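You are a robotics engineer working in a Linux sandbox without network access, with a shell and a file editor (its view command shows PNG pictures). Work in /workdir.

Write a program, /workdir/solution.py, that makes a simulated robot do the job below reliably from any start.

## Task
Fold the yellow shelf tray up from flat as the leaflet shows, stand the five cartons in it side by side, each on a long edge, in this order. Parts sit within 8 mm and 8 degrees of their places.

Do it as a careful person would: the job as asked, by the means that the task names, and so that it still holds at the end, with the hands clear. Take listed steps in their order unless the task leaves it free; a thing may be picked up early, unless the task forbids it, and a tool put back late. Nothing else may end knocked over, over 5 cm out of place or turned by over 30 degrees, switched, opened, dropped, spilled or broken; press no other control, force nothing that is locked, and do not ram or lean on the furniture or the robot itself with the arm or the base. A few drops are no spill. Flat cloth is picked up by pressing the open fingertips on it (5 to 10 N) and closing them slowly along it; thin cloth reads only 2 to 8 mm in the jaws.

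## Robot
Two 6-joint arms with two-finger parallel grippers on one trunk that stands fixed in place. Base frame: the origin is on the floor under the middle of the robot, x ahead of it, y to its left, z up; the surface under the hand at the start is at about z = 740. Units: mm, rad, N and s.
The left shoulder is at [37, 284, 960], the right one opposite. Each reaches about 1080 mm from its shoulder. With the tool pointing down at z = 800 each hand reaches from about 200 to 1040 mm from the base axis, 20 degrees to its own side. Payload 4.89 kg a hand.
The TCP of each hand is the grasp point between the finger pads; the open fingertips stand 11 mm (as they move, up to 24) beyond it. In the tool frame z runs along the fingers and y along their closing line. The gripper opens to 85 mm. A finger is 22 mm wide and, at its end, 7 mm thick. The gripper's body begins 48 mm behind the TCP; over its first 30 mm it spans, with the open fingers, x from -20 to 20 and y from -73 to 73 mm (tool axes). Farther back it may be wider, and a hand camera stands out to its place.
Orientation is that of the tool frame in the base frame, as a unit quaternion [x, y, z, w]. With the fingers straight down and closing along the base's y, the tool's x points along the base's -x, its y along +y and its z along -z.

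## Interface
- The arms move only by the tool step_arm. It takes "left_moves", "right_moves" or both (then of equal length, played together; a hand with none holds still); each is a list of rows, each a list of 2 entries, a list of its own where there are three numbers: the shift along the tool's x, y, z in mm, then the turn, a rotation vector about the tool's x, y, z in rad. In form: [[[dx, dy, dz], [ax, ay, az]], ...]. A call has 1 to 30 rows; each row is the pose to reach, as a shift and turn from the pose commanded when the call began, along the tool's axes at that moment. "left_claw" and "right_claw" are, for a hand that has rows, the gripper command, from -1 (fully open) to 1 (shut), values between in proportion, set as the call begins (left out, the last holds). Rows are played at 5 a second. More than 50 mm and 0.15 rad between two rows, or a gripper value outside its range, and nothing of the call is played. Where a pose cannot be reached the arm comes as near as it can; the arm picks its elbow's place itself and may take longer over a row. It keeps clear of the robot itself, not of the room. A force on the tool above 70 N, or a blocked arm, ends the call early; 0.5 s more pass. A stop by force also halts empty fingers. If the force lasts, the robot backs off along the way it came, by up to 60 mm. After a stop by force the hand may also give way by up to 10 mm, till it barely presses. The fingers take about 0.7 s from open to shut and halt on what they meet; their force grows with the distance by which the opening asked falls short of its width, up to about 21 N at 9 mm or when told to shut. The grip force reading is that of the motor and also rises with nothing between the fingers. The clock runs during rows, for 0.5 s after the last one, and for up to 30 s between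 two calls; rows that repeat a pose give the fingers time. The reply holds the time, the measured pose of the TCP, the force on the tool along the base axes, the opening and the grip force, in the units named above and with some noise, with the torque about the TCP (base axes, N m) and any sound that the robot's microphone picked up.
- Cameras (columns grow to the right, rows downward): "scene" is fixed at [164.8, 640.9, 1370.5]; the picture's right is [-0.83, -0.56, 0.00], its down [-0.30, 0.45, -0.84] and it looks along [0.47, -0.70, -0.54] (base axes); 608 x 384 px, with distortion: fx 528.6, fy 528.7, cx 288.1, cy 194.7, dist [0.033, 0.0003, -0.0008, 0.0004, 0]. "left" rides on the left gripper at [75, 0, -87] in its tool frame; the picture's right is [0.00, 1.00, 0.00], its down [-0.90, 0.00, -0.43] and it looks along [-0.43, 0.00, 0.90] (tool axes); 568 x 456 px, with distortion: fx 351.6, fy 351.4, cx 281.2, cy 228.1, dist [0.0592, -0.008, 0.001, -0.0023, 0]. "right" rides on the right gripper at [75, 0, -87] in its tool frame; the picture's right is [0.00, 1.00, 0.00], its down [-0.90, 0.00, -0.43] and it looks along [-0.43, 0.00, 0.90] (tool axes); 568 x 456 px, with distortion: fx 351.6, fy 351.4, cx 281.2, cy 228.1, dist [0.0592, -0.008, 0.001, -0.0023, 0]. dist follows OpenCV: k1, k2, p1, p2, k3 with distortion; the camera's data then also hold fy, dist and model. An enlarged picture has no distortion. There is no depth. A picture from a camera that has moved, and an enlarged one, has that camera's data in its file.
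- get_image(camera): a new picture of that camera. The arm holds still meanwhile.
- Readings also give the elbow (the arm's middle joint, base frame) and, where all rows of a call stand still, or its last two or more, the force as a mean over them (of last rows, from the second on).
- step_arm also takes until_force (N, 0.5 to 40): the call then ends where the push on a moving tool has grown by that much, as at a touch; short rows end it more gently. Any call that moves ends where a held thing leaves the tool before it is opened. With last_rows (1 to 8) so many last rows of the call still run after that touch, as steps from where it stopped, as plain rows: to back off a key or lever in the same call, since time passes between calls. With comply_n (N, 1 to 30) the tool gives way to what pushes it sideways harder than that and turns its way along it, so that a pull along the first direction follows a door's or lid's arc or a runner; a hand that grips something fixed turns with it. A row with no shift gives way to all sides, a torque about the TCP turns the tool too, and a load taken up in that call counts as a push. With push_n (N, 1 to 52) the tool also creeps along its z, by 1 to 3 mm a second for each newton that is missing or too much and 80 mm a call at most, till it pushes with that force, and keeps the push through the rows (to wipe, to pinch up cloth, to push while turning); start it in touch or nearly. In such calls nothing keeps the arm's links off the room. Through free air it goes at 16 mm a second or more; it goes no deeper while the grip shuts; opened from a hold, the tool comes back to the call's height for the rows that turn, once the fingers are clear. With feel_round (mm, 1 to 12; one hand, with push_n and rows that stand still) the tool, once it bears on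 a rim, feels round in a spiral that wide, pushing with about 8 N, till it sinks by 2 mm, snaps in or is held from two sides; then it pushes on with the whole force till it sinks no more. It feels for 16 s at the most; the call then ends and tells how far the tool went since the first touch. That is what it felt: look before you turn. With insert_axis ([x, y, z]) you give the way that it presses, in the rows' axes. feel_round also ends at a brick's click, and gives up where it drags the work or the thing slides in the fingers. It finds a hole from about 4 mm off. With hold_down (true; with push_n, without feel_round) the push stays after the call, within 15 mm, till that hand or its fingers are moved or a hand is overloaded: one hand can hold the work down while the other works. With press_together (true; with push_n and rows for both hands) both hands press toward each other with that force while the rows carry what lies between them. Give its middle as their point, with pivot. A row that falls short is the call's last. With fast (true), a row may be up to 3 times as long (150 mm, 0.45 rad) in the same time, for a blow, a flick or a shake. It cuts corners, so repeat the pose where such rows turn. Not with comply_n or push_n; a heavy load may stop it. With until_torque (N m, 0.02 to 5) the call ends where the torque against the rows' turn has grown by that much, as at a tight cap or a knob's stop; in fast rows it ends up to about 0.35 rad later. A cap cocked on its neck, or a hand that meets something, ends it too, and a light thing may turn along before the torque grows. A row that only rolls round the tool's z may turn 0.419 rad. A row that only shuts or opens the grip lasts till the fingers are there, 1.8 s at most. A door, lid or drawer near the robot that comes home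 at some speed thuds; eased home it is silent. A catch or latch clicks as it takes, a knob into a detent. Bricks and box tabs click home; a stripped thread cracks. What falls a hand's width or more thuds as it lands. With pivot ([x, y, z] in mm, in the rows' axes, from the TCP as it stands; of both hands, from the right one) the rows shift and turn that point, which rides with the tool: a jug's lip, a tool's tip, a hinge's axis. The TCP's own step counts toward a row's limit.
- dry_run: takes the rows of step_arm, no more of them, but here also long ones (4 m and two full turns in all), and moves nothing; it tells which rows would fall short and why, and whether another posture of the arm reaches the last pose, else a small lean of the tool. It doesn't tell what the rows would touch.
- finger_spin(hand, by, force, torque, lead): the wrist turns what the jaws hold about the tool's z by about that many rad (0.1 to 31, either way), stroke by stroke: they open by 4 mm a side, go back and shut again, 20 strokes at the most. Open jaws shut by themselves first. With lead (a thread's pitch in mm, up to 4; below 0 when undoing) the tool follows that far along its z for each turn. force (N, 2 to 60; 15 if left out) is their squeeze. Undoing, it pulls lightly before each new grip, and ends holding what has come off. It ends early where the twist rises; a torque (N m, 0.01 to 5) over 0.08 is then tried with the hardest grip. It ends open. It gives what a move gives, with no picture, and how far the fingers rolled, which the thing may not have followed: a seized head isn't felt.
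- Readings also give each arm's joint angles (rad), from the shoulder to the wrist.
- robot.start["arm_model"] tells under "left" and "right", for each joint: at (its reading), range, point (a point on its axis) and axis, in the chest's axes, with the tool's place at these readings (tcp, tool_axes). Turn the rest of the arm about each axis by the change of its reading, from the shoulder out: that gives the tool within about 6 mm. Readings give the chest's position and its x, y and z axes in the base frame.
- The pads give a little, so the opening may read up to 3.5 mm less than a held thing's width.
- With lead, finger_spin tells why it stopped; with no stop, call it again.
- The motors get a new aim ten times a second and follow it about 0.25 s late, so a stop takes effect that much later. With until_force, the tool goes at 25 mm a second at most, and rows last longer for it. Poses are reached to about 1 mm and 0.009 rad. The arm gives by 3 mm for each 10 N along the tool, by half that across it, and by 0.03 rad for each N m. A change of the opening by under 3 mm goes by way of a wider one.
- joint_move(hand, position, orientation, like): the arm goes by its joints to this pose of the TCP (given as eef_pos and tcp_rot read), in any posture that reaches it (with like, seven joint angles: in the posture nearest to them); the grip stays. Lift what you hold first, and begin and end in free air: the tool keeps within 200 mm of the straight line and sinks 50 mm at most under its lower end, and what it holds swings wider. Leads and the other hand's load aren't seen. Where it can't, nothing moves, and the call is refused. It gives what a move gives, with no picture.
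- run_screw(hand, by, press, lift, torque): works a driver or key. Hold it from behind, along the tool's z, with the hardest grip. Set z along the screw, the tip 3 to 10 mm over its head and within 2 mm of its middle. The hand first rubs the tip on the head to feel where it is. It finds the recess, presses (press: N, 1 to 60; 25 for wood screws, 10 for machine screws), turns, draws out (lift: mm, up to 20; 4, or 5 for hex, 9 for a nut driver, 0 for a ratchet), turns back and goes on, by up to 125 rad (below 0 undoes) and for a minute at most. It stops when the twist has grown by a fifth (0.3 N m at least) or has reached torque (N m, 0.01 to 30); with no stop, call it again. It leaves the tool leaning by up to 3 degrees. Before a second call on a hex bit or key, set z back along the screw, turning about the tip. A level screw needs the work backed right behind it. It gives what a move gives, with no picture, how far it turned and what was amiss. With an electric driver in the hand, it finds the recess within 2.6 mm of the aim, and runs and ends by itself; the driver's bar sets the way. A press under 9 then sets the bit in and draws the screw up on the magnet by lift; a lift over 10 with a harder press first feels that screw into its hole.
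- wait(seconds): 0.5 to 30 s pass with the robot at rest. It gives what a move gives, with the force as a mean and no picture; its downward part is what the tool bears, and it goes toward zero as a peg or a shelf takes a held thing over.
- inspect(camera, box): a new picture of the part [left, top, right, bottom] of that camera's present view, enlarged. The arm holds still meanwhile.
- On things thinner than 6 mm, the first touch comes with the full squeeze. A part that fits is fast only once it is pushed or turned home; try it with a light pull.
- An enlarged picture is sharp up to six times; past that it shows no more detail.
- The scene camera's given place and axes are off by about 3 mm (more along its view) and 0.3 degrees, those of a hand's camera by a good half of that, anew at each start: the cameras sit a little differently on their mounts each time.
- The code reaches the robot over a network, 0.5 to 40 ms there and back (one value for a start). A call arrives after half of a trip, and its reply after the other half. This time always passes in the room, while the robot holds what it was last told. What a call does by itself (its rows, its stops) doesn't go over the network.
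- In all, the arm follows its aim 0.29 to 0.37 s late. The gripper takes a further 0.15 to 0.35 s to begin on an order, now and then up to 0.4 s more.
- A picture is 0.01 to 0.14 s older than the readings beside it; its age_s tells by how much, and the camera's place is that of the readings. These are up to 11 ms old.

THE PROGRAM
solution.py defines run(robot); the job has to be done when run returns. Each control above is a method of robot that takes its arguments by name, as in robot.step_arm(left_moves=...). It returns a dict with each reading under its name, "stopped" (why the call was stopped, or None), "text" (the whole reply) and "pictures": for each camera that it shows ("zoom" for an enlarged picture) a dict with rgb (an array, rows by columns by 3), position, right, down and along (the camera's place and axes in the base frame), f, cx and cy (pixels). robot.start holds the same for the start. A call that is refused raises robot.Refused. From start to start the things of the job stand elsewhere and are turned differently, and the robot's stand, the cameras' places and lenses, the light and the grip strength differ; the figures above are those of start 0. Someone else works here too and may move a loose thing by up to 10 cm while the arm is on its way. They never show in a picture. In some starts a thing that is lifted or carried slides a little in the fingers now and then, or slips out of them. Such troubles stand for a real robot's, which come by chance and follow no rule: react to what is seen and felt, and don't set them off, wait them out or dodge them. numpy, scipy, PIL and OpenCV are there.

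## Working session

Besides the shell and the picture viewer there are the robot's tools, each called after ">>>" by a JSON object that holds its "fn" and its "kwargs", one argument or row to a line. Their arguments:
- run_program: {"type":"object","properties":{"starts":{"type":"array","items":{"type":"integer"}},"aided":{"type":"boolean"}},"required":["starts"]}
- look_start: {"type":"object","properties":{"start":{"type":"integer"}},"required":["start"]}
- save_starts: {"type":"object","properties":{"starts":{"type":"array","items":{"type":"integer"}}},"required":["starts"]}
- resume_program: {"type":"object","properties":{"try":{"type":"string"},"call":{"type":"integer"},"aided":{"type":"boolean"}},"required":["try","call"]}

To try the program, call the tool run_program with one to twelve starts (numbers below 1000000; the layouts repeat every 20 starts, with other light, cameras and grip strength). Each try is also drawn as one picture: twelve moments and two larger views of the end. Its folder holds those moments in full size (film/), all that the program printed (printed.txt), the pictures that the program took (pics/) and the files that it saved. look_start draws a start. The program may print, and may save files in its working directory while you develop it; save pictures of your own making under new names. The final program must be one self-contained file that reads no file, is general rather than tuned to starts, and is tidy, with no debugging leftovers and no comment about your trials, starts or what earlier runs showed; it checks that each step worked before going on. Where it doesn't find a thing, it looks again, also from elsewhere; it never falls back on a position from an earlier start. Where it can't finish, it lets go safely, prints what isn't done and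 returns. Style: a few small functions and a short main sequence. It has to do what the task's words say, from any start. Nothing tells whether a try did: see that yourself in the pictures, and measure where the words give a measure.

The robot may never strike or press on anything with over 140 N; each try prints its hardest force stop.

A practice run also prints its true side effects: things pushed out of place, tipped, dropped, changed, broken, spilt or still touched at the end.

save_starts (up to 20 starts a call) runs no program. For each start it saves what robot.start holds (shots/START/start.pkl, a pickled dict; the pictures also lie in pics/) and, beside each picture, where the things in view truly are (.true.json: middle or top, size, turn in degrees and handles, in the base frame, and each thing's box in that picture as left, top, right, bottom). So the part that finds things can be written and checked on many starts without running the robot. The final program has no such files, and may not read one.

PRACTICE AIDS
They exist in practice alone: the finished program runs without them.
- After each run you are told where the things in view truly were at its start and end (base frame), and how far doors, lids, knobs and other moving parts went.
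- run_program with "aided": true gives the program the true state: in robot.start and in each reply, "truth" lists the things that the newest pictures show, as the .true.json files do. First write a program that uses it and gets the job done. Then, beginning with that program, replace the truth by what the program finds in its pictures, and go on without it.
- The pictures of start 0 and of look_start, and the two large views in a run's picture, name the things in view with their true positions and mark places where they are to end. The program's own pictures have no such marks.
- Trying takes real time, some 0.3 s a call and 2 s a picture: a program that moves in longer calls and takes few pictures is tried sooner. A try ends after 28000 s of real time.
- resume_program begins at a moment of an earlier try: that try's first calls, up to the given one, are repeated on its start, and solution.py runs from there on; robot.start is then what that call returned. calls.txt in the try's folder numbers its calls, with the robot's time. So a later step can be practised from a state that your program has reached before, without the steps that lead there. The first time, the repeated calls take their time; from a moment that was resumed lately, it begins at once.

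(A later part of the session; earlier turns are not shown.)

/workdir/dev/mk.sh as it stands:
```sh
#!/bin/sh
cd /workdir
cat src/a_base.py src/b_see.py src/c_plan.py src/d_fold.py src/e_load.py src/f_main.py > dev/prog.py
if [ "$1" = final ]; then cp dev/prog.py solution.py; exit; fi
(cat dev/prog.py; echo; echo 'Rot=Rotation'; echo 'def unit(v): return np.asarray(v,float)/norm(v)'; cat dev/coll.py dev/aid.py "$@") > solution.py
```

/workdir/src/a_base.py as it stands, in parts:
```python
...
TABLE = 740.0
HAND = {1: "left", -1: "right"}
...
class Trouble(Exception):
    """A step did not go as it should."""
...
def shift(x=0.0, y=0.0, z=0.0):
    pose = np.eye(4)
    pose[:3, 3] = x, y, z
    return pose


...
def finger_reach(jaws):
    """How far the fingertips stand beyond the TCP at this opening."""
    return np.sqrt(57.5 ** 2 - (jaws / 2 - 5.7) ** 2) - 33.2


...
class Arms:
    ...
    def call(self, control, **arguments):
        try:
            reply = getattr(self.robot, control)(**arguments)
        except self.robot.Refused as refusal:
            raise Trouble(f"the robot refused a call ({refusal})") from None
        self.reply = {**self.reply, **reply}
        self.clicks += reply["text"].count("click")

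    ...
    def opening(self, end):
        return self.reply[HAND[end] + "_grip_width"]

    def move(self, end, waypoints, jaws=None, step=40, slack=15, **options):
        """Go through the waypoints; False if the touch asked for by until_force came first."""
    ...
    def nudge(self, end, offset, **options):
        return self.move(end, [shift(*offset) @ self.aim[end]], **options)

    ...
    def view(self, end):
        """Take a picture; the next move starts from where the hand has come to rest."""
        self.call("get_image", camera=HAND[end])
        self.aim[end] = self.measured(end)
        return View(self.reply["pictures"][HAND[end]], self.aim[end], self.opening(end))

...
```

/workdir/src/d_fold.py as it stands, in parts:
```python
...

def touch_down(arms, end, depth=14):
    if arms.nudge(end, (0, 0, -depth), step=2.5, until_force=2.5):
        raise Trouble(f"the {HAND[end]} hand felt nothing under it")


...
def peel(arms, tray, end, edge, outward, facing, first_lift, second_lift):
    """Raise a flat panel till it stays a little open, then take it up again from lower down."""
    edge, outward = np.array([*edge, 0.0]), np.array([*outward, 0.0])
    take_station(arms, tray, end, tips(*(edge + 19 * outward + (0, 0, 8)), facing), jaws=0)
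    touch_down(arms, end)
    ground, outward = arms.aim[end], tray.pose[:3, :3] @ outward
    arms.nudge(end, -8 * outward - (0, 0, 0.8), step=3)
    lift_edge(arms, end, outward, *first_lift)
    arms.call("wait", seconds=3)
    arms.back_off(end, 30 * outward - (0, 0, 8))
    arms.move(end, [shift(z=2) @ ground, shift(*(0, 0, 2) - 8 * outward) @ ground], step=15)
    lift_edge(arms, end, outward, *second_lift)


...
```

View /workdir/dev/o.png

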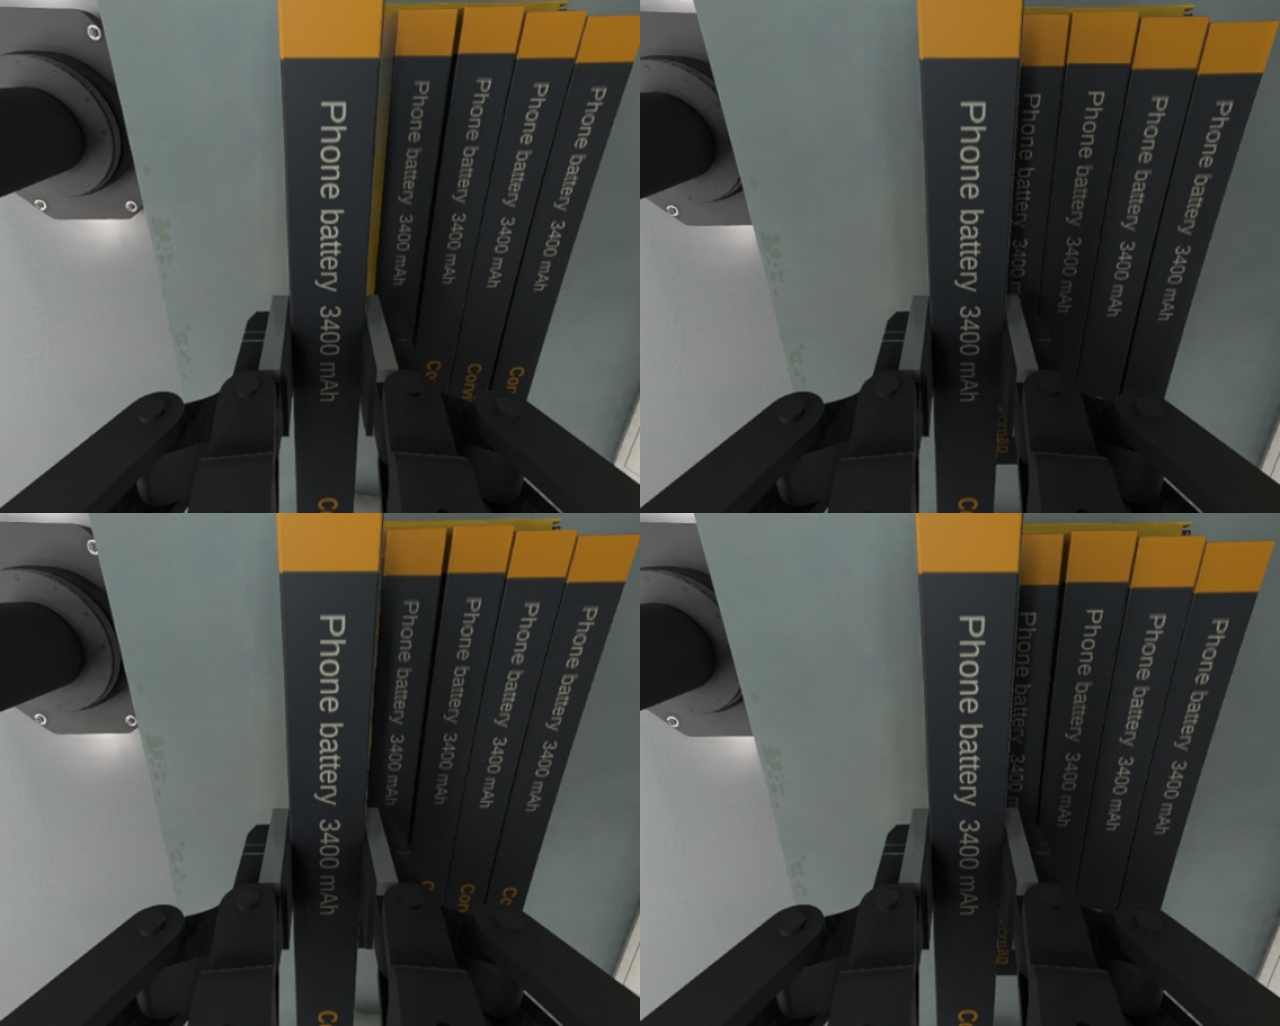

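```bash
cd /workdir; python - <<'E'
p='src/a_base.py'; s=open(p).read()
s=s.replace('''        """Take a picture; the next move starts from where the hand has come to rest."""
''','''        """Take a picture once the hand has come to rest; the next move starts from there."""
        self.call("wait", seconds=0.6)
''')
open(p,'w').write(s)
p='src/d_fold.py'; s=open(p).read()
s=s.replace('''def touch_down(arms, end, depth=14):
    if arms.nudge(end, (0, 0, -depth), step=2.5, until_force=2.5):
        raise Trouble(f"the {HAND[end]} hand felt nothing under it")
''','''def touch_down(arms, end):
    missed = arms.nudge(end, (0, 0, -14), step=2.5, until_force=2.5)
    if missed or arms.aim[end][2, 3] - finger_reach(arms.opening(end)) > TABLE + 6:
        raise Trouble(f"the {HAND[end]} hand did not feel the table where it should")
''')
s=s.replace("arms.move(end, [shift(z=2) @ ground, shift(*(0, 0, 2) - 8 * outward) @ ground], step=15)","arms.move(end, [shift(*(0, 0, 2) + gap * outward) @ ground for gap in (2, 2, 2, -8)], step=15)")
open(p,'w').write(s)
E
dev/mk.sh; grep -h touch_down runs/03[48]_start*/trace.txt | sed 's/.*p=\[ *[-0-9.]* *[-0-9.]* *\([-0-9.]*\) *\].*w=\([0-9.]*\).*/\1 \2/' | awk '{r=sqrt(57.5^2-($2/2-5.7)^2)-33.2; printf "%.1f ", $1-r}'
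```

```text
2.2 0.1 1.7 -0.1 1.9 1.8 1.8 0.1 1.8 0.1 1.9 -0.2 1.7 -0.1 1.9 -0.1 2.0 2.2 1.9 -0.2 1.9 2.1 -0.1 2.0 -0.2 1.9 -0.1 1.7 -0.1 1.8 2.0 2.0 7.6 1.9 -0.0 1.8 -0.0 2.0 -0.2 1.8 1.9 2.0 1.9 1.9 1.8 2.2 -0.4 1.9 -0.2 2.0 1.8 2.0 -0.2 2.0 -0.2 
```

>>> {"fn": "run_program", "kwargs": {
  "starts": [62,63,64,46],
  "aided": true
}}

```text
start 62: the program ran to its end; ended at 969 s after 500 calls; force stops 0; side effects: none; picture: runs/039_start62/film.png
truly, at the start (base frame, mm): yellow shelf tray middle [605.0, -3.0, 741.0], turned 115.0 degrees; sealed battery carton middle [612.0, 362.0, 800.0], turned 23.0 degrees; sealed battery carton middle [634.0, 311.0, 800.0], turned 23.0 degrees; sealed battery carton middle [656.0, 259.0, 800.0], turned 23.0 degrees; sealed battery carton middle [518.0, -248.0, 800.0], turned -4.0 degrees; sealed battery carton middle [514.0, -304.0, 800.0], turned -4.0 degrees; carton comb middle [516.0, -276.0, 755.0], turned -94.0 degrees; carton comb middle [634.0, 311.0, 755.0], turned -67.0 degrees; yellow shelf tray right inner wall middle [524.0, 169.0, 741.0], turned to -0.0 degrees (shut 90.0, open 0.0); yellow shelf tray right wall top middle [536.0, 144.0, 741.0], turned to -0.0 degrees (shut 90.0, open 0.0); yellow shelf tray right front ear middle [622.0, 148.0, 741.0], turned to 0.0 degrees (shut 90.0, open 0.0); yellow shelf tray left back ear middle [589.0, -154.0, 741.0], turned to 0.0 degrees (shut 90.0, open 0.0); yellow shelf tray right outer wall middle [548.0, 118.0, 741.0], turned to 0.0 degrees (shut 90.0, open 0.0); yellow shelf tray left inner wall middle [686.0, -175.0, 741.0], turned to -0.0 degrees (shut 90.0, open 0.0); yellow shelf tray left wall top middle [674.0, -150.0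, 741.0], turned to -0.0 degrees (shut 90.0, open 0.0); yellow shelf tray right back ear middle [478.0, 80.0, 741.0], turned to 0.0 degrees (shut 90.0, open 0.0)
truly, at the end (base frame, mm): sealed battery carton middle [733.0, 16.0, 796.0], turned -92.0 degrees; sealed battery carton middle [753.0, 15.0, 796.0], turned -92.0 degrees; sealed battery carton middle [774.0, 17.0, 796.0], turned -92.0 degrees; sealed battery carton middle [711.0, 14.0, 796.0], turned -92.0 degrees; sealed battery carton middle [690.0, 20.0, 796.0], turned -92.0 degrees; carton comb middle [516.0, -276.0, 755.0], turned -94.0 degrees; carton comb middle [634.0, 311.0, 755.0], turned -67.0 degrees; yellow shelf tray right wall top middle [734.0, 122.0, 793.0], turned to 88.5 degrees (shut 90.0, open 0.0)
truly, parts that move: yellow shelf tray right inner wall turns from 90 (shut) to 0 (open) degrees: -0 at the start, -0 to 106.2 on the way, 90.7 at the end; yellow shelf tray right wall top turns from 90 (shut) to 0 (open) degrees: -0 at the start, -0 to 103.5 on the way, 88.5 at the end; yellow shelf tray right front ear turns from 90 (shut) to 0 (open) degrees: 0 at the start, -41.2 to 156.2 on the way, 89.5 at the end; yellow shelf tray left back ear turns from 90 (shut) to 0 (open) degrees: 0 at the start, -49.9 to 144.8 on the way, 89.5 at the end; yellow shelf tray right outer wall turns from 90 (shut) to 0 (open) degrees: 0 at the start, -0.1 to 90.6 on the way, 89.5 at the end; yellow shelf tray left inner wall turns from 90 (shut) to 0 (open) degrees: -0 at the start, -0 to 94.5 on the way, 91.8 at the end; yellow shelf tray left wall top turns from 90 (shut) to 0 (open) degrees: -0 at the start, -0 to 103.1 on the way, 87.7 at the end; yellow shelf tray right back ear turns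 from 90 (shut) to 0 (open) degrees: 0 at the start, -49.9 to 152.5 on the way, 89.5 at the end
Trouble: the carton did not go down into the tray.
Trouble: the tray is not where it was.
The tray is folded and holds the five cartons.

start 63: the program ran to its end; ended at 1064 s after 591 calls; force stops 0; side effects: none; picture: runs/039_start63/film.png
truly, at the start (base frame, mm): yellow shelf tray middle [548.0, 2.0, 741.0], turned -126.0 degrees; sealed battery carton middle [423.0, 397.0, 800.0], turned 9.0 degrees; sealed battery carton middle [432.0, 341.0, 800.0], turned 9.0 degrees; sealed battery carton middle [440.0, 286.0, 800.0], turned 9.0 degrees; sealed battery carton middle [455.0, -358.0, 800.0], turned -33.0 degrees; sealed battery carton middle [424.0, -404.0, 800.0], turned -33.0 degrees; yellow shelf tray left front ear middle [561.0, 154.0, 741.0], turned to -0.0 degrees (shut 90.0, open 0.0); yellow shelf tray left inner wall middle [661.0, 156.0, 741.0], turned to -0.0 degrees (shut 90.0, open 0.0); yellow shelf tray left wall top middle [644.0, 133.0, 741.0], turned to -0.0 degrees (shut 90.0, open 0.0); yellow shelf tray left outer wall middle [627.0, 111.0, 741.0], turned to 0.0 degrees (shut 90.0, open 0.0); carton comb middle [439.0, -381.0, 755.0], turned -123.0 degrees; yellow shelf tray right back ear middle [536.0, -149.0, 741.0], turned to 0.0 degrees (shut 90.0, open 0.0); carton comb middle [432.0, 341.0, 755.0], turned -81.0 degrees; leaflet middle [808.0, 48.0, 873.0], turned -99.0 degrees; yellow shelf tray left back ear middle [689.0, 60.0, 741.0], turned to 0.0 degrees (shut 90.0, open 0.0); yellow shelf tray front wall middle [483.0, 50.0, 741.0], turned to -0.0 degrees (shut 90.0, open 0.0)
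truly, at the end (base frame, mm): yellow shelf tray middle [509.0, -47.0, 741.0], turned -90.0 degrees; sealed battery carton middle [511.0, -44.0, 796.0], turned -90.0 degrees; sealed battery carton middle [531.0, -48.0, 796.0], turned -90.0 degrees; sealed battery carton middle [552.0, -46.0, 796.0], turned -90.0 degrees; sealed battery carton middle [490.0, -48.0, 796.0], turned -90.0 degrees; sealed battery carton middle [470.0, -46.0, 796.0], turned -90.0 degrees; carton comb middle [439.0, -381.0, 755.0], turned -123.0 degrees; carton comb middle [432.0, 341.0, 755.0], turned -81.0 degrees; yellow shelf tray right wall top middle [508.0, -153.0, 793.0], turned to 88.2 degrees (shut 90.0, open 0.0); yellow shelf tray right outer wall middle [508.0, -155.0, 767.0], turned to 89.5 degrees (shut 90.0, open 0.0)
truly, parts that move: yellow shelf tray left front ear turns from 90 (shut) to 0 (open) degrees: -0 at the start, -38.4 to 156.3 on the way, 89.5 at the end; yellow shelf tray left inner wall turns from 90 (shut) to 0 (open) degrees: -0 at the start, -0 to 105.1 on the way, 90.3 at the end; yellow shelf tray left wall top turns from 90 (shut) to 0 (open) degrees: -0 at the start, -0 to 103.3 on the way, 90 at the end; yellow shelf tray left outer wall turns from 90 (shut) to 0 (open) degrees: 0 at the start, 0 to 90.5 on the way, 89.5 at the end; yellow shelf tray right back ear turns from 90 (shut) to 0 (open) degrees: 0 at the start, -53.8 to 151.4 on the way, 89.5 at the end; yellow shelf tray left back ear turns from 90 (shut) to 0 (open) degrees: 0 at the start, -53.8 to 148.6 on the way, 89.5 at the end; yellow shelf tray front wall turns from 90 (shut) to 0 (open) degrees: -0 at the start, -0 to 152.2 on the way, 89.8 at the end; yellow shelf tray right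 inner wall turns from 90 (shut) to 0 (open) degrees: -0 at the start, -0 to 104.9 on the way, 91.1 at the end
The tray is folded and holds the five cartons.

start 64: the program ran to its end; ended at 915 s after 466 calls; force stops 0; side effects: none; picture: runs/039_start64/film.png
truly, at the start (base frame, mm): yellow shelf tray middle [586.0, -167.0, 741.0], turned 126.0 degrees; sealed battery carton middle [656.0, 187.0, 800.0], turned -38.0 degrees; sealed battery carton middle [621.0, 143.0, 800.0], turned -38.0 degrees; sealed battery carton middle [587.0, 99.0, 800.0], turned -38.0 degrees; sealed battery carton middle [540.0, -420.0, 800.0], turned -13.0 degrees; sealed battery carton middle [528.0, -475.0, 800.0], turned -13.0 degrees; yellow shelf tray right front ear middle [574.0, -16.0, 741.0], turned to 0.0 degrees (shut 90.0, open 0.0); carton comb middle [621.0, 143.0, 755.0], turned -128.0 degrees; carton comb middle [534.0, -447.0, 755.0], turned -103.0 degrees; yellow shelf tray right wall top middle [491.0, -36.0, 741.0], turned to -0.0 degrees (shut 90.0, open 0.0); yellow shelf tray right outer wall middle [507.0, -59.0, 741.0], turned to 0.0 degrees (shut 90.0, open 0.0); yellow shelf tray right inner wall middle [474.0, -13.0, 741.0], turned to -0.0 degrees (shut 90.0, open 0.0); yellow shelf tray front wall middle [652.0, -120.0, 741.0], turned to -0.0 degrees (shut 90.0, open 0.0); yellow shelf tray left back ear middle [598.0, -319.0, 741.0], turned to 0.0 degrees (shut 90.0, open 0.0); yellow shelf tray right back ear middle [446.0, -109.0, 741.0], turned to 0.0 degrees (shut 90.0, open 0.0); yellow shelf tray back wall middle [520.0, -215.0, 741.0], turned to -0.0 degrees (shut 90.0, open 0.0)
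truly, at the end (base frame, mm): sealed battery carton middle [542.0, -127.0, 796.0], turned -72.0 degrees; sealed battery carton middle [561.0, -122.0, 796.0], turned -72.0 degrees; sealed battery carton middle [581.0, -115.0, 796.0], turned -72.0 degrees; sealed battery carton middle [523.0, -134.0, 796.0], turned -72.0 degrees; sealed battery carton middle [503.0, -142.0, 796.0], turned -72.0 degrees; carton comb middle [621.0, 143.0, 755.0], turned -128.0 degrees; carton comb middle [534.0, -447.0, 755.0], turned -103.0 degrees; yellow shelf tray right wall top middle [508.0, -29.0, 793.0], turned to 88.7 degrees (shut 90.0, open 0.0); yellow shelf tray left wall top middle [573.0, -230.0, 793.0], turned to 88.9 degrees (shut 90.0, open 0.0); yellow shelf tray right outer wall middle [507.0, -27.0, 767.0], turned to 89.5 degrees (shut 90.0, open 0.0); yellow shelf tray left outer wall middle [574.0, -232.0, 767.0], turned to 89.5 degrees (shut 90.0, open 0.0)
truly, parts that move: yellow shelf tray right front ear turns from 90 (shut) to 0 (open) degrees: 0 at the start, -47.1 to 153 on the way, 89.5 at the end; yellow shelf tray right wall top turns from 90 (shut) to 0 (open) degrees: -0 at the start, -0 to 103.4 on the way, 88.7 at the end; yellow shelf tray right outer wall turns from 90 (shut) to 0 (open) degrees: 0 at the start, 0 to 90.5 on the way, 89.5 at the end; yellow shelf tray right inner wall turns from 90 (shut) to 0 (open) degrees: -0 at the start, -0 to 98.5 on the way, 90.8 at the end; yellow shelf tray front wall turns from 90 (shut) to 0 (open) degrees: -0 at the start, -0 to 154.2 on the way, 90.7 at the end; yellow shelf tray left back ear turns from 90 (shut) to 0 (open) degrees: 0 at the start, -46 to 156.9 on the way, 89.5 at the end; yellow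 shelf tray right back ear turns from 90 (shut) to 0 (open) degrees: 0 at the start, -46 to 154.8 on the way, 89.5 at the end; yellow shelf tray back wall turns from 90 (shut) to 0 (open) degrees: -0 at the start, -0 to 153.9 on the way, 90 at the end
The tray is folded and holds the five cartons.

start 46: the program ran to its end; ended at 924 s after 476 calls; force stops 0; side effects: none; picture: runs/039_start46/film.png
truly, at the start (base frame, mm): yellow shelf tray middle [589.0, 5.0, 741.0], turned 49.0 degrees; sealed battery carton middle [569.0, 474.0, 800.0], turned -31.0 degrees; sealed battery carton middle [540.0, 426.0, 800.0], turned -31.0 degrees; sealed battery carton middle [512.0, 377.0, 800.0], turned -31.0 degrees; sealed battery carton middle [566.0, -245.0, 800.0], turned 3.0 degrees; sealed battery carton middle [569.0, -300.0, 800.0], turned 3.0 degrees; yellow shelf tray right back ear middle [614.0, 154.0, 741.0], turned to 0.0 degrees (shut 90.0, open 0.0); yellow shelf tray left front ear middle [564.0, -145.0, 741.0], turned to -0.0 degrees (shut 90.0, open 0.0); yellow shelf tray front wall middle [650.0, -49.0, 741.0], turned to -0.0 degrees (shut 90.0, open 0.0); leaflet middle [854.0, -27.0, 873.0], turned -94.0 degrees; carton comb middle [567.0, -272.0, 755.0], turned -87.0 degrees; yellow shelf tray right inner wall middle [714.0, 148.0, 741.0], turned to -0.0 degrees (shut 90.0, open 0.0); yellow shelf tray right wall top middle [695.0, 127.0, 741.0], turned to -0.0 degrees (shut 90.0, open 0.0); yellow shelf tray right outer wall middle [677.0, 106.0, 741.0], turned to 0.0 degrees (shut 90.0, open 0.0); carton comb middle [540.0, 426.0, 755.0], turned -121.0 degrees; yellow shelf tray left outer wall middle [501.0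, -96.0, 741.0], turned to 0.0 degrees (shut 90.0, open 0.0)
truly, at the end (base frame, mm): sealed battery carton middle [548.0, 96.0, 796.0], turned -90.0 degrees; sealed battery carton middle [568.0, 95.0, 796.0], turned -90.0 degrees; sealed battery carton middle [589.0, 95.0, 796.0], turned -90.0 degrees; sealed battery carton middle [527.0, 94.0, 796.0], turned -90.0 degrees; sealed battery carton middle [505.0, 95.0, 796.0], turned -90.0 degrees; carton comb middle [540.0, 426.0, 755.0], turned -121.0 degrees; carton comb middle [567.0, -273.0, 755.0], turned -87.0 degrees; yellow shelf tray right wall top middle [546.0, 199.0, 793.0], turned to 88.7 degrees (shut 90.0, open 0.0); yellow shelf tray left wall top middle [545.0, -12.0, 793.0], turned to 88.0 degrees (shut 90.0, open 0.0); yellow shelf tray right outer wall middle [546.0, 201.0, 767.0], turned to 89.5 degrees (shut 90.0, open 0.0); yellow shelf tray right inner wall middle [546.0, 196.0, 768.0], turned to 90.7 degrees (shut 90.0, open 0.0)
truly, parts that move: yellow shelf tray right back ear turns from 90 (shut) to 0 (open) degrees: 0 at the start, -36.5 to 152.2 on the way, 89.5 at the end; yellow shelf tray left front ear turns from 90 (shut) to 0 (open) degrees: -0 at the start, -43.7 to 154.2 on the way, 89.5 at the end; yellow shelf tray front wall turns from 90 (shut) to 0 (open) degrees: -0 at the start, -0 to 153.4 on the way, 90.8 at the end; yellow shelf tray right inner wall turns from 90 (shut) to 0 (open) degrees: -0 at the start, -0 to 107.6 on the way, 90.7 at the end; yellow shelf tray right wall top turns from 90 (shut) to 0 (open) degrees: -0 at the start, -0 to 103.7 on the way, 88.7 at the end; yellow shelf tray right outer wall turns from 90 (shut) to 0 (open) degrees: 0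 at the start, -0.1 to 90.5 on the way, 89.5 at the end; yellow shelf tray left outer wall turns from 90 (shut) to 0 (open) degrees: 0 at the start, -0.1 to 90.5 on the way, 89.5 at the end; yellow shelf tray left wall top turns from 90 (shut) to 0 (open) degrees: -0 at the start, -0 to 103.7 on the way, 88 at the end
Trouble: a move of the left hand ended early (it fell short).
The tray is folded and holds the five cartons.
```

```bash
cd /workdir; ls; ls runs | tail -8; wc -l src/*; cat dev/mk.sh
```

```text
dev
pics
runs
shots
solution.py
src
start0
038_start42
038_start43
038_start44
038_start45
039_start46
039_start62
039_start63
039_start64
  200 src/a_base.py
  325 src/b_see.py
  106 src/c_plan.py
  161 src/d_fold.py
   99 src/e_load.py
  124 src/f_main.py
 1015 total
#!/bin/sh
cd /workdir
cat src/a_base.py src/b_see.py src/c_plan.py src/d_fold.py src/e_load.py src/f_main.py > dev/prog.py
if [ "$1" = final ]; then cp dev/prog.py solution.py; exit; fi
(cat dev/prog.py; echo; echo 'Rot=Rotation'; echo 'def unit(v): return np.asarray(v,float)/norm(v)'; cat dev/coll.py dev/aid.py "$@") > solution.py
```

```bash
cd /workdir; cat src/a_base.py src/b_see.py
```

```text
"""Fold the yellow shelf tray and stand the five cartons in it.

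Lengths are in mm and angles in degrees; poses are 4 x 4 matrices. In the tray's frame u runs
along the tray to the robot's left, v across it toward the robot and z up from the table.
`end` is +1 for the left end (and the left hand), -1 for the right; `side` is +1 for the near
long wall, -1 for the far one.
"""
import copy
import itertools
import re

import cv2
import numpy as np
from numpy.linalg import inv, norm
from scipy.optimize import minimize
from scipy.spatial.transform import Rotation

TABLE = 740.0
HAND = {1: "left", -1: "right"}
SIGNS = (1, -1)
LONG, THICK, TALL, BAND = 198.0, 21.0, 109.0, 14.0  # a carton, and its orange band
COMB_TOP = 115.0  # height of a carton that stands in its comb
FLOOR, RIM, INSIDE = 1.6, 54.0, 54.2  # the tray's floor, its rim, half its inner width
GRIP_DEPTH = 20.0
LIFT = 45.0  # the tray is carried this high, above the combs
CLEAR = 135.0  # fingertips at this height pass over everything on the table
MATCH = 0.08  # the least fit of a carton to a picture that counts


class Trouble(Exception):
    """A step did not go as it should."""


# ---------------------------------------------------------------- geometry

def shift(x=0.0, y=0.0, z=0.0):
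    pose = np.eye(4)
    pose[:3, 3] = x, y, z
    return pose


def turn(axis, angle):
    pose, (i, j) = np.eye(4), {"x": (1, 2), "y": (2, 0), "z": (0, 1)}[axis]
    pose[i, i] = pose[j, j] = cos(angle)
    pose[j, i], pose[i, j] = sin(angle), -sin(angle)
    return pose


def sin(angle):
    return np.sin(np.radians(angle))


def cos(angle):
    return np.cos(np.radians(angle))


def on_table(x, y, yaw):
    return shift(x, y, TABLE) @ turn("z", yaw)


def heading(pose):
    return np.degrees(np.arctan2(pose[1, 0], pose[0, 0])) % 360


def apply(pose, points):
    return np.asarray(points, float) @ pose[:3, :3].T + pose[:3, 3]


def finger_reach(jaws):
    """How far the fingertips stand beyond the TCP at this opening."""
    return np.sqrt(57.5 ** 2 - (jaws / 2 - 5.7) ** 2) - 33.2


def tips(u, v, z, facing=90, jaws=0, lean=0):
    """Tool pose with the fingertips' middle at (u, v, z) and the camera out toward `facing`."""
    return (shift(u, v, z) @ turn("y", lean) @ turn("z", facing) @ turn("x", 180)
            @ shift(z=-finger_reach(jaws)))


def toward(end):
    return 90 - 90 * end


def row(origin, pose):
    step = inv(origin) @ pose
    return [step[:3, 3], Rotation.from_matrix(step[:3, :3]).as_rotvec()]


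def subdivide(pose, waypoints, step):
    poses = []
    for goal in waypoints:
        slide, spin = row(pose, goal)
        count = int(max(norm(slide) / step, norm(spin) / 0.13)) + 1
        for part in np.arange(1, count + 1) / count:
            between = shift(*slide * part)
            between[:3, :3] = Rotation.from_rotvec(spin * part).as_matrix()
            poses.append(pose @ between)
        pose = goal
    return poses


# ---------------------------------------------------------------- the arms

class Arms:
    """Absolute moves on top of the robot's relative rows."""

    def __init__(self, robot):
        self.robot, self.reply, self.clicks = robot, robot.start, 0
        self.aim = {end: self.measured(end) for end in SIGNS}
        self.home = {end: on_table(620, 340 * end, 180) for end in SIGNS}
        self.holding, self.carton = {end: None for end in SIGNS}, None

    def call(self, control, **arguments):
        try:
            reply = getattr(self.robot, control)(**arguments)
        except self.robot.Refused as refusal:
            raise Trouble(f"the robot refused a call ({refusal})") from None
        self.reply = {**self.reply, **reply}
        self.clicks += reply["text"].count("click")

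    def measured(self, end):
        pose = shift(*self.reply[HAND[end] + "_eef_pos"])
        pose[:3, :3] = Rotation.from_quat(self.reply[HAND[end] + "_tcp_rot"]).as_matrix()
        return pose

    def opening(self, end):
        return self.reply[HAND[end] + "_grip_width"]

    def move(self, end, waypoints, jaws=None, step=40, slack=15, **options):
        """Go through the waypoints; False if the touch asked for by until_force came first."""
        if jaws is not None:
            options[HAND[end] + "_claw"], self.holding[end] = 1 - jaws / 42.5, None
        poses = subdivide(self.aim[end], waypoints, step)
        while poses:
            part = poses[:30]
            options[HAND[end] + "_moves"] = [[r.tolist() for r in row(self.aim[end], pose)] for pose in part]
            self.call("step_arm", **options)
            stop = self.reply["stopped"] or ""
            short = norm(self.measured(end)[:3, 3] - part[-1][:3, 3])
            self.aim[end] = self.measured(end) if stop or short > 15 or "push_n" in options else part[-1]
            if self.holding[end] and ("left the tool" in stop or self.opening(end) < 0.5):
                thing, self.holding[end] = self.holding[end], None
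                raise Trouble(f"the {thing} slipped out of the {HAND[end]} hand")
            if "as was asked" in stop:
                return False
            if "left the tool" in stop:
                played = re.search(r"row (\d+)", stop)
                poses = subdivide(self.aim[end], poses[int(played[1]) - 1 if played else len(part):], step)
            elif stop or (short > slack and "push_n" not in options):
                raise Trouble(f"a move of the {HAND[end]} hand ended early ({stop or 'it fell short'})")
            else:
                poses = poses[30:]
        return True

    def stay(self, end, rows=4, **options):
        return self.move(end, [self.aim[end]] * rows, **options)

    def nudge(self, end, offset, **options):
        return self.move(end, [shift(*offset) @ self.aim[end]], **options)

    def grip(self, end, least, most, thing):
        self.stay(end, jaws=0)
        if not least < self.opening(end) < most:
            raise Trouble(f"the {HAND[end]} hand missed the {thing}")
        self.holding[end] = thing

    def back_off(self, end, offset=(0, 0, 50)):
        """Leave a pressing contact, after which only the measured pose is known."""
        self.move(end, [shift(*offset) @ self.aim[end]] * 2, step=25, slack=40)
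        self.aim[end] = self.measured(end)

    def travel(self, end, goal, jaws=None, slack=15):
        """Rise, cross over (never spinning the camera past the far side) and come down to goal."""
        level = TABLE + CLEAR + finger_reach(0) + (TALL - GRIP_DEPTH) * bool(self.holding[end])
        start, over = (shift(z=max(0, level - pose[2, 3])) @ pose for pose in (self.aim[end], goal))
        if start[2, 3] > self.aim[end][2, 3] + 1:
            self.move(end, [start], slack=40)
        path = [over, goal]
        if abs(heading(start) - heading(over)) > 150:
            middle = (start[:3, 3] + over[:3, 3]) / 2
            path.insert(0, shift(*middle) @ turn("z", (heading(start) + heading(over)) / 2) @ turn("x", 180))
        self.move(end, path, jaws, slack=slack)

    def view(self, end):
        """Take a picture once the hand has come to rest; the next move starts from there."""
        self.call("wait", seconds=0.6)
        self.call("get_image", camera=HAND[end])
        self.aim[end] = self.measured(end)
        return View(self.reply["pictures"][HAND[end]], self.aim[end], self.opening(end))

    def hover(self, end, place, height, facing=0):
        """Hold the hand where its camera has a place in full view, clear of the fingers."""
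        goal = place @ tips(22 * cos(facing), 22 * sin(facing), height, facing, 85)
        slide, spin = row(self.aim[end], goal)
        if norm(slide) > 4 or norm(spin) > 0.03:
            self.travel(end, goal, None if self.holding[end] else 85, slack=150)

    def park(self, end):
        """Wait above this hand's cartons."""
        self.hover(end, self.home[end], 370)


# ---------------------------------------------------------------- seeing

class View:
    """A hand camera's picture, undistorted, doubled in size and sorted into colours."""

    def __init__(self, picture, tool, jaws):
        lens = np.array([[picture["f"], 0, picture["cx"]], [0, picture.get("fy", picture["f"]), picture["cy"]], [0, 0, 1]])
        large = np.array([[2, 0, 0.5], [0, 2, 0.5], [0, 0, 1]]) @ lens
        size = 2 * picture["rgb"].shape[1], 2 * picture["rgb"].shape[0]
        maps = cv2.initUndistortRectifyMap(lens, np.array(picture.get("dist", [0.0] * 5)), None, large, size, cv2.CV_32F)
        rgb = cv2.remap(np.float32(picture["rgb"]), *maps, cv2.INTER_LINEAR, borderMode=cv2.BORDER_REPLICATE)
        self.rgb, self.tool, self.eye = cv2.GaussianBlur(rgb, (0, 0), 1.2), tool, np.array(picture["position"])
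        self.matrix = large @ np.array([picture["right"], picture["down"], picture["along"]])
        tip = self.project(apply(tool, [(14, s * max(jaws / 2 - 4, 0), finger_reach(jaws)) for s in SIGNS]))
        self.free = cv2.remap(np.ones(picture["rgb"].shape[:2], np.uint8), *maps, cv2.INTER_NEAREST)
        self.free[[0, -1]] = self.free[:, [0, -1]] = 0
        self.free[int(tip[0, 1]):, :int(tip[1, 0]) + 1] = self.free[int(tip[0, 1]):, int(tip[0, 0]):] = 0
        red, green, blue = np.moveaxis(self.rgb, 2, 0)
        self.warm = np.clip(((red - blue) / (red + blue + 30) - 0.12) / 0.3, 0, 1)
        self.grey = np.percentile(green[(self.warm < 0.1) & (self.free > 0)], 60)
        self.dark = np.clip((0.75 - green / self.grey) / 0.2, 0, 1) * (1 - self.warm)
        self.layers = np.dstack([self.warm, self.dark, green / self.grey, self.free]) * self.free[..., None]
        self.for_tray, self.for_carton = 2 * self.warm + 0.7 * self.dark - 1, 2 * (self.warm + self.dark) - 1

    def project(self, points):
        rays = (points - self.eye) @ self.matrix.T
        return np.clip(rays[..., :2] / np.maximum(rays[..., 2:], 1), -8000, 8000)

    def draw(self, pose, faces):
        mask = np.zeros(self.free.shape, np.uint8)
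        for face in faces:
            cv2.fillPoly(mask, [np.int32(self.project(apply(pose, face)) * 16 + 0.5)], 1, shift=4)
        return mask

    def sample(self, image, points):
        return cv2.remap(image, self.project(points).astype(np.float32), None, cv2.INTER_LINEAR,
                         borderMode=cv2.BORDER_REPLICATE)


def climb(score, start, scales, sizes=(8, 4, 2, 1, 0.5, 0.25)):
    """Pattern search for the values that score highest."""
    best = np.array(start, float)
    record, steps = score(best), [sign * step for step in np.diag(scales) if step.any() for sign in SIGNS]
    for size in sizes:
        before = None
        while before != record:
            before = record
            for step in steps:
                value = score(best + size * step)
                if value > record:
                    best, record = best + size * step, value
    return best


def plan_grid(height, cell=2.5):
    x, y = np.meshgrid(np.arange(200, 1100, cell), np.arange(-700, 700, cell), indexing="ij")
    return np.dstack([x, y, np.full_like(x, TABLE + height)])


def patches(mask, grid, least):
    """The places (x, y) in each large patch of a mask on the grid, the largest first."""
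    mask = cv2.morphologyEx(np.uint8(mask), cv2.MORPH_CLOSE, np.ones((3, 3)))
    _, labels, stats, _ = cv2.connectedComponentsWithStats(cv2.morphologyEx(mask, cv2.MORPH_OPEN, np.ones((5, 5))))
    cell = grid[1, 0, 0] - grid[0, 0, 0]
    return [grid[labels == i][:, :2] for i in np.argsort(-stats[:, 4]) if i and stats[i, 4] * cell ** 2 > least]


class Tray:
    """Where the tray is and how far each of its panels is bent."""

    def __init__(self):
        self.place = None
        self.walls = {side: 0.0 for side in SIGNS}
        self.ears = {(end, side): 0.0 for end in SIGNS for side in SIGNS}
        self.ends = {end: [0.0, 0.0] for end in SIGNS}  # the outer wall, and the inner one against it
        self.tabs = {end: 0 for end in SIGNS}  # how many have clicked home
        self.loose_walls, self.loose_ends = set(), set()  # bent, but not yet locked
        self.bends = {}  # how far each wall and ear has been bent
        self.cartons = 0

    @property
    def pose(self):
        return on_table(*self.place)

    def slot(self, number):
        """The pose of the carton with this number, counted from the far wall."""
        return self.pose @ shift(0, (THICK + 0.2) * (number + 0.5) - INSIDE, FLOOR + TALL)

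    def wall_points(self, side, points, angle):
        """Points (u, distance from the crease, distance inward) of a long wall in the tray's frame."""
        return apply(shift(0, 55, 0.8) @ turn("x", angle), points) * (1, side, 1)

    def ear_points(self, end, side, outline, angle):
        points = [((105.4 + out * cos(angle)) * end, up, out * sin(angle)) for out, up in outline]
        return self.wall_points(side, points, self.walls[side])

    def faces(self):
        faces = [[(107.7 * end, 55 * side, FLOOR) for end, side in ((1, 1), (1, -1), (-1, -1), (-1, 1))]]
        for side, angle in self.walls.items():
            faces.append(self.wall_points(side, [(106, 0, 0), (106, 51.5, 0), (-106, 51.5, 0), (-106, 0, 0)], angle))
        for (end, side), angle in self.ears.items():
            outline = [(0, 2), (47.1, 2), (51.1, 6), (51.1, 34), (26.6, 48.3), (0, 50.3)]
            faces.append(self.ear_points(end, side, outline, angle))
        for end, (outer, inner) in self.ends.items():
            u, z = 107.7, 0.8
            for length, angle, root, tip in ((52, outer, 55.7, 55.7), (4.9, outer + inner / 2, 55.7, 55.7),
                                             (50, outer + inner, 52.5, 49.7)):
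                u2, z2 = u + length * cos(angle), z + length * sin(angle)
                faces.append([(u * end, root, z), (u2 * end, tip, z2), (u2 * end, -tip, z2), (u * end, -root, z)])
                u, z = u2, z2
        return faces

    def outline(self):
        """Points (u, v, z, 0) along the edges of all panels."""
        points = np.vstack([np.linspace(a, b, int(norm(np.subtract(a, b)) / 25) + 1, endpoint=False)
                            for face in self.faces()[1:] for a, b in zip(face, np.roll(face, 1, axis=0))])
        return np.c_[points, np.zeros(len(points))]


def box_faces(margin=0):
    """A carton's top and sides; its frame is in the middle of its top, with x toward the band."""
    ring = [(a * (LONG / 2 + margin), b * (THICK / 2 + margin)) for a, b in ((-1, -1), (-1, 1), (1, 1), (1, -1))]
    sides = [[(*a, 0), (*b, 0), (*b, -TALL), (*a, -TALL)] for a, b in zip(ring, ring[1:] + ring[:1])]
    return [[(*corner, 0) for corner in ring]] + sides


def silhouettes(view, tray):
    """The pixels that the tray and the cartons in it should cover."""
    stack = view.draw(np.eye(4), [apply(tray.slot(number), face) for number in range(tray.cartons) for face in box_faces()])
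    return view.draw(tray.pose, tray.faces()) & ~stack & view.free, stack & view.free


def cover(view, tray):
    """How well the tray, as it is thought to be, explains the picture."""
    return sum(cv2.mean(evidence, mask)[0] * cv2.countNonZero(mask)
               for evidence, mask in zip((view.for_tray, view.for_carton), silhouettes(view, tray)))


def misfit(view, tray):
    """The share of the tray's expected picture in which the table shows instead."""
    mask = cv2.erode(np.bitwise_or(*silhouettes(view, tray)), np.ones((7, 7)))
    table = cv2.morphologyEx(1 - view.warm - view.dark, cv2.MORPH_OPEN, np.ones((9, 9)))
    return cv2.mean(table, mask)[0] if cv2.countNonZero(mask) > 5000 else 1.0


def fit_tray(view, tray, walls=(), ends=()):
    """Fit the tray's place together with the angles of these walls; either may have changed most."""
    def score(values):
        tray.place, wall_angles, end_angles = np.split(values, (3, 3 + len(walls)))
        tray.walls.update(zip(walls, np.clip(wall_angles, 0, 100)))
        tray.ends.update(zip(ends, np.clip(end_angles.reshape(-1, 2), 0, (90, 180))))
        return cover(view, tray)

    values = np.concatenate([tray.place, [tray.walls[side] for side in walls], *[tray.ends[end] for end in ends]])
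    scales, of_place = np.array([1, 1, 0.4] + [3] * (len(values) - 3)), np.arange(len(values)) < 3
    starts = [climb(score, values, scales * first, (16, 8, 4, 2)) for first in (of_place, ~of_place) if first.any()]
    score(max((climb(score, start, scales, (4, 2, 1, 0.5, 0.25)) for start in starts), key=score))


def fit_rims(view, tray):
    """Measure the near wall and the ears by their dashed cut edges; an ear that sticks out, by its outline."""
    red = view.rgb[..., 0]
    lines = view.free * (1 - red / (cv2.morphologyEx(red, cv2.MORPH_CLOSE, np.ones((9, 9))) + 1))

    def by_edge(angles, edge):
        darkness = view.sample(lines, apply(tray.pose, [edge(angle) for angle in angles]))
        dashes = np.sqrt(np.abs(darkness[:, 3:] - darkness[:, :-3]))
        return angles[np.argmax(dashes.mean(axis=1) ** 2 * darkness.mean(axis=1) ** 0.5)]

    def outline(ear, angle):
        tray.ears[ear] = angle
        return cover(view, tray)

    for side in (side for side in tray.loose_walls if tray.walls[side] > 60):
        rim = [(u, 51.5, 0) for u in range(-95, 96)]
        if side == 1:
            tray.walls[side] = by_edge(np.arange(60, 105, 0.5), lambda angle: tray.wall_points(side, rim, angle))
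        rim = [(out, np.interp(out, (0, 26.6, 51.1), (50.3, 48.3, 34))) for out in range(5, 50)]
        for ear in ((end, side) for end in SIGNS if end not in tray.loose_ends and not tray.tabs[end]):
            best, angle = max((outline(ear, angle), angle) for angle in range(-60, 31, 3))
            if best < outline(ear, 90) + 300:
                angle = by_edge(np.arange(-10, 106), lambda angle: tray.ear_points(*ear, rim, angle))
            tray.ears[ear] = angle


def find_leaflet(views):
    """The leaflet's foot, as the line x = a + b y behind which nothing may go."""
    grid = plan_grid(0)
    white = np.max([view.sample(view.free * view.rgb.min(axis=2) / view.grey, grid) for view in views], axis=0) > 1.2
    found = patches(white & (grid[..., 0] > 550), grid, 6000)
    if not found:
        return None
    x, y = np.vstack(found).T
    lines = [(np.percentile(x - slope * y, 0.2), slope) for slope in np.arange(-0.4, 0.4, 0.01)]
    return max(lines, key=lambda line: np.sum(np.abs(x - line[1] * y - line[0] - 4) < 6))


def spot_tray(views, leaflet):
    grid = plan_grid(FLOOR)
    warm = np.max([view.sample(view.free * view.warm, grid) for view in views], axis=0) > 0.5
    found = patches(warm & (grid[..., 0] < leaflet[0] + leaflet[1] * grid[..., 1] + 5), grid, 5000)
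    if found:
        (x, y), (a, b), angle = cv2.minAreaRect(np.float32(found[0]))
        return np.array([x, y, (angle + 90 * (a < b)) % 180])


def survey(arms, tray):
    """Look over the table from high up, from one place after another till the tray is found."""
    views = []
    for x in (490, 620, 390):
        for end in SIGNS:
            arms.hover(end, on_table(x, 220 * end, 180), 450)
        views = [arms.view(end) for end in SIGNS if not arms.holding[end]] + views
        leaflet = find_leaflet(views)
        tray.place = spot_tray(views, leaflet) if leaflet else None
        if tray.place is not None:
            return leaflet
    raise Trouble("the tray and its leaflet were not found")


def find_tray(arms, tray):
    """Measure the tray from straight above; where it is not found there, search the table."""
    for _ in range(5):
        end = 1 if tray.place[1] > 0 else -1
        end = -end if arms.holding[end] else end
        arms.park(-end)
        arms.hover(end, tray.pose, 260, facing=90)
        view, expected, shape = arms.view(end), tray.place, (dict(tray.walls), dict(tray.ends))
        fit_tray(view, tray, tray.loose_walls, tray.loose_ends)
        moved = np.any(np.abs(tray.place - expected) > (12, 12, 6))
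        if not moved:
            fit_rims(view, tray)
            if misfit(view, tray) < 0.05 + 0.02 * tray.cartons:
                return view
        if not moved or misfit(view, tray) > 0.2:
            tray.walls, tray.ends = shape
            survey(arms, tray)
    raise Trouble("the tray does not look as it should")


def check_tray(view, tray):
    """Make sure that the tray has not been moved since it was measured."""
    seen = copy.copy(tray)
    fit_tray(view, seen)
    gain = (cover(view, seen) - cover(view, tray)) / (cv2.countNonZero(silhouettes(view, tray)[0]) + 50000)
    if gain > 0.12 and np.any(np.abs(seen.place - tray.place) > (10, 10, 5)):
        raise Trouble("the tray is not where it was")


def carton_match(view, poses, gap):
    """How well the top of a carton at each pose fits the picture; gap is the slack at its edges."""
    def look(xs, ys):
        points = np.array([(x, y, 0, 1) for x in xs for y in ys])
        return np.moveaxis(view.sample(view.layers, (points @ np.swapaxes(poses, 1, 2))[..., :3]), 2, 0)

    along, across, line = np.linspace(-96, 96, 65), np.linspace(-8, 8, 5), LONG / 2 - BAND
    _, dark, _, seen = look(along[along < line - 3], across)
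    match = dark.sum(axis=1) / np.maximum(seen.sum(axis=1), 80)
    band, rest = look([line + gap], across), look([line - gap], across)
    match *= (band[0] * np.clip(band[2] - rest[2], 0, 1)).mean(axis=1) ** 0.5
    for side in SIGNS:
        inner, outer = look(along, [side * (THICK / 2 - gap)]), look(along, [side * (THICK / 2 + gap)])
        seen = inner[3] * outer[3] > 0.99
        match *= np.sum(seen * np.abs(inner[2] - outer[2]) ** 0.5, axis=1) / np.maximum(seen.sum(axis=1), 15)
    return match


def refine_carton(view, pose, reach, gap):
    """Fit the place of an upright carton within reach of a pose; gives the pose and how well it matches."""
    moved = lambda x, y, yaw: pose @ shift(x, y) @ turn("z", yaw)
    grid = np.array(list(itertools.product(np.linspace(-reach, reach, 15), repeat=3))) * (1, 1, 0.5)
    coarse = carton_match(view, np.array([moved(*values) for values in grid]), 2 * gap)
    values = climb(lambda v: carton_match(view, moved(*v)[None], gap)[0], grid[coarse.argmax()],
                   (gap, gap, gap / 2), (2, 1, 0.5, 0.2))
    return moved(*values), coarse.max()


def stack_stands(view, tray):
    """Whether each carton in the tray shows its dark top and its band where they should be."""
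    for slot in range(tray.cartons):
        top, band = (apply(tray.slot(slot), [[(x, y, 0) for x in xs for y in (-4, 0, 4)]])
                     for xs in (range(-90, 78, 4), (90, 92, 94)))
        if view.sample(view.dark, top).mean() < 0.5 or view.sample(view.warm, band).mean() < 0.5:
            return False
    return True


def cartons_in(view, home):
    """The poses of the cartons that stand in a comb near home."""
    grid = plan_grid(COMB_TOP)
    near = norm(grid[..., :2] - home[:2, 3], axis=2) < 330
    warm, dark = np.moveaxis(view.sample(view.layers, grid)[..., :2], 2, 0)
    bands = grid[near & (cv2.erode(warm, np.ones((3, 3))) > 0.5) & (cv2.dilate(dark, np.ones((13, 13))) > 0.5)]
    poses = []
    for yaw in range(126, 236, 2) if len(bands) else ():
        spine = np.outer(np.linspace(-180, -14, 9), (cos(yaw), sin(yaw), 0))
        _, dark, _, seen = view.sample(view.layers, bands[:30000, None] + spine).sum(axis=1).T
        poses += [shift(*band) @ turn("z", yaw) @ shift((BAND - LONG) / 2) for band in bands[:30000][dark > np.maximum(0.7 * seen, 3)]]
    poses, found = np.reshape(poses, (-1, 4, 4)), []
    match = np.concatenate([carton_match(view, poses[i:i + 5000], 2.5) for i in range(0, len(poses), 5000)] + [[]])
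    while len(poses) and match.max() > MATCH / 2:
        pose, quality = refine_carton(view, poses[match.argmax()], 6, 1.2)
        if quality > MATCH:
            found.append(pose)
        offsets = apply(inv(poses[match.argmax()]), poses[:, :3, 3])
        apart = (np.abs(offsets[:, 1]) > 38) | (np.abs(offsets[:, 0]) > LONG)
        poses, match = poses[apart], match[apart]
    return found


def find_cartons(arms, tray):
    """The cartons that still stand in each hand's comb, sought from one place after another."""
    found, homes = {end: [] for end in SIGNS}, dict(arms.home)
    for ahead, aside in ((0, 0), (-110, 0), (-210, 0), (130, 0), (0, 130), (-170, 130), (0, -110)):
        for end in SIGNS:
            centre, part = (arms.home[end], 0.25) if found[end] else (homes[end], 1)
            arms.hover(end, shift(part * ahead, part * aside * end) @ centre, 370)
            seen = [pose for pose in cartons_in(arms.view(end), centre) if norm(pose[:2, 3] - tray.place[:2]) > 100]
            if seen and len(seen) >= len(found[end]):
                found[end], arms.home[end] = seen, on_table(*np.mean(seen, axis=0)[:2, 3], 180)
        if len(found[1]) + len(found[-1]) + tray.cartons >= 5:
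            break
    return found
```

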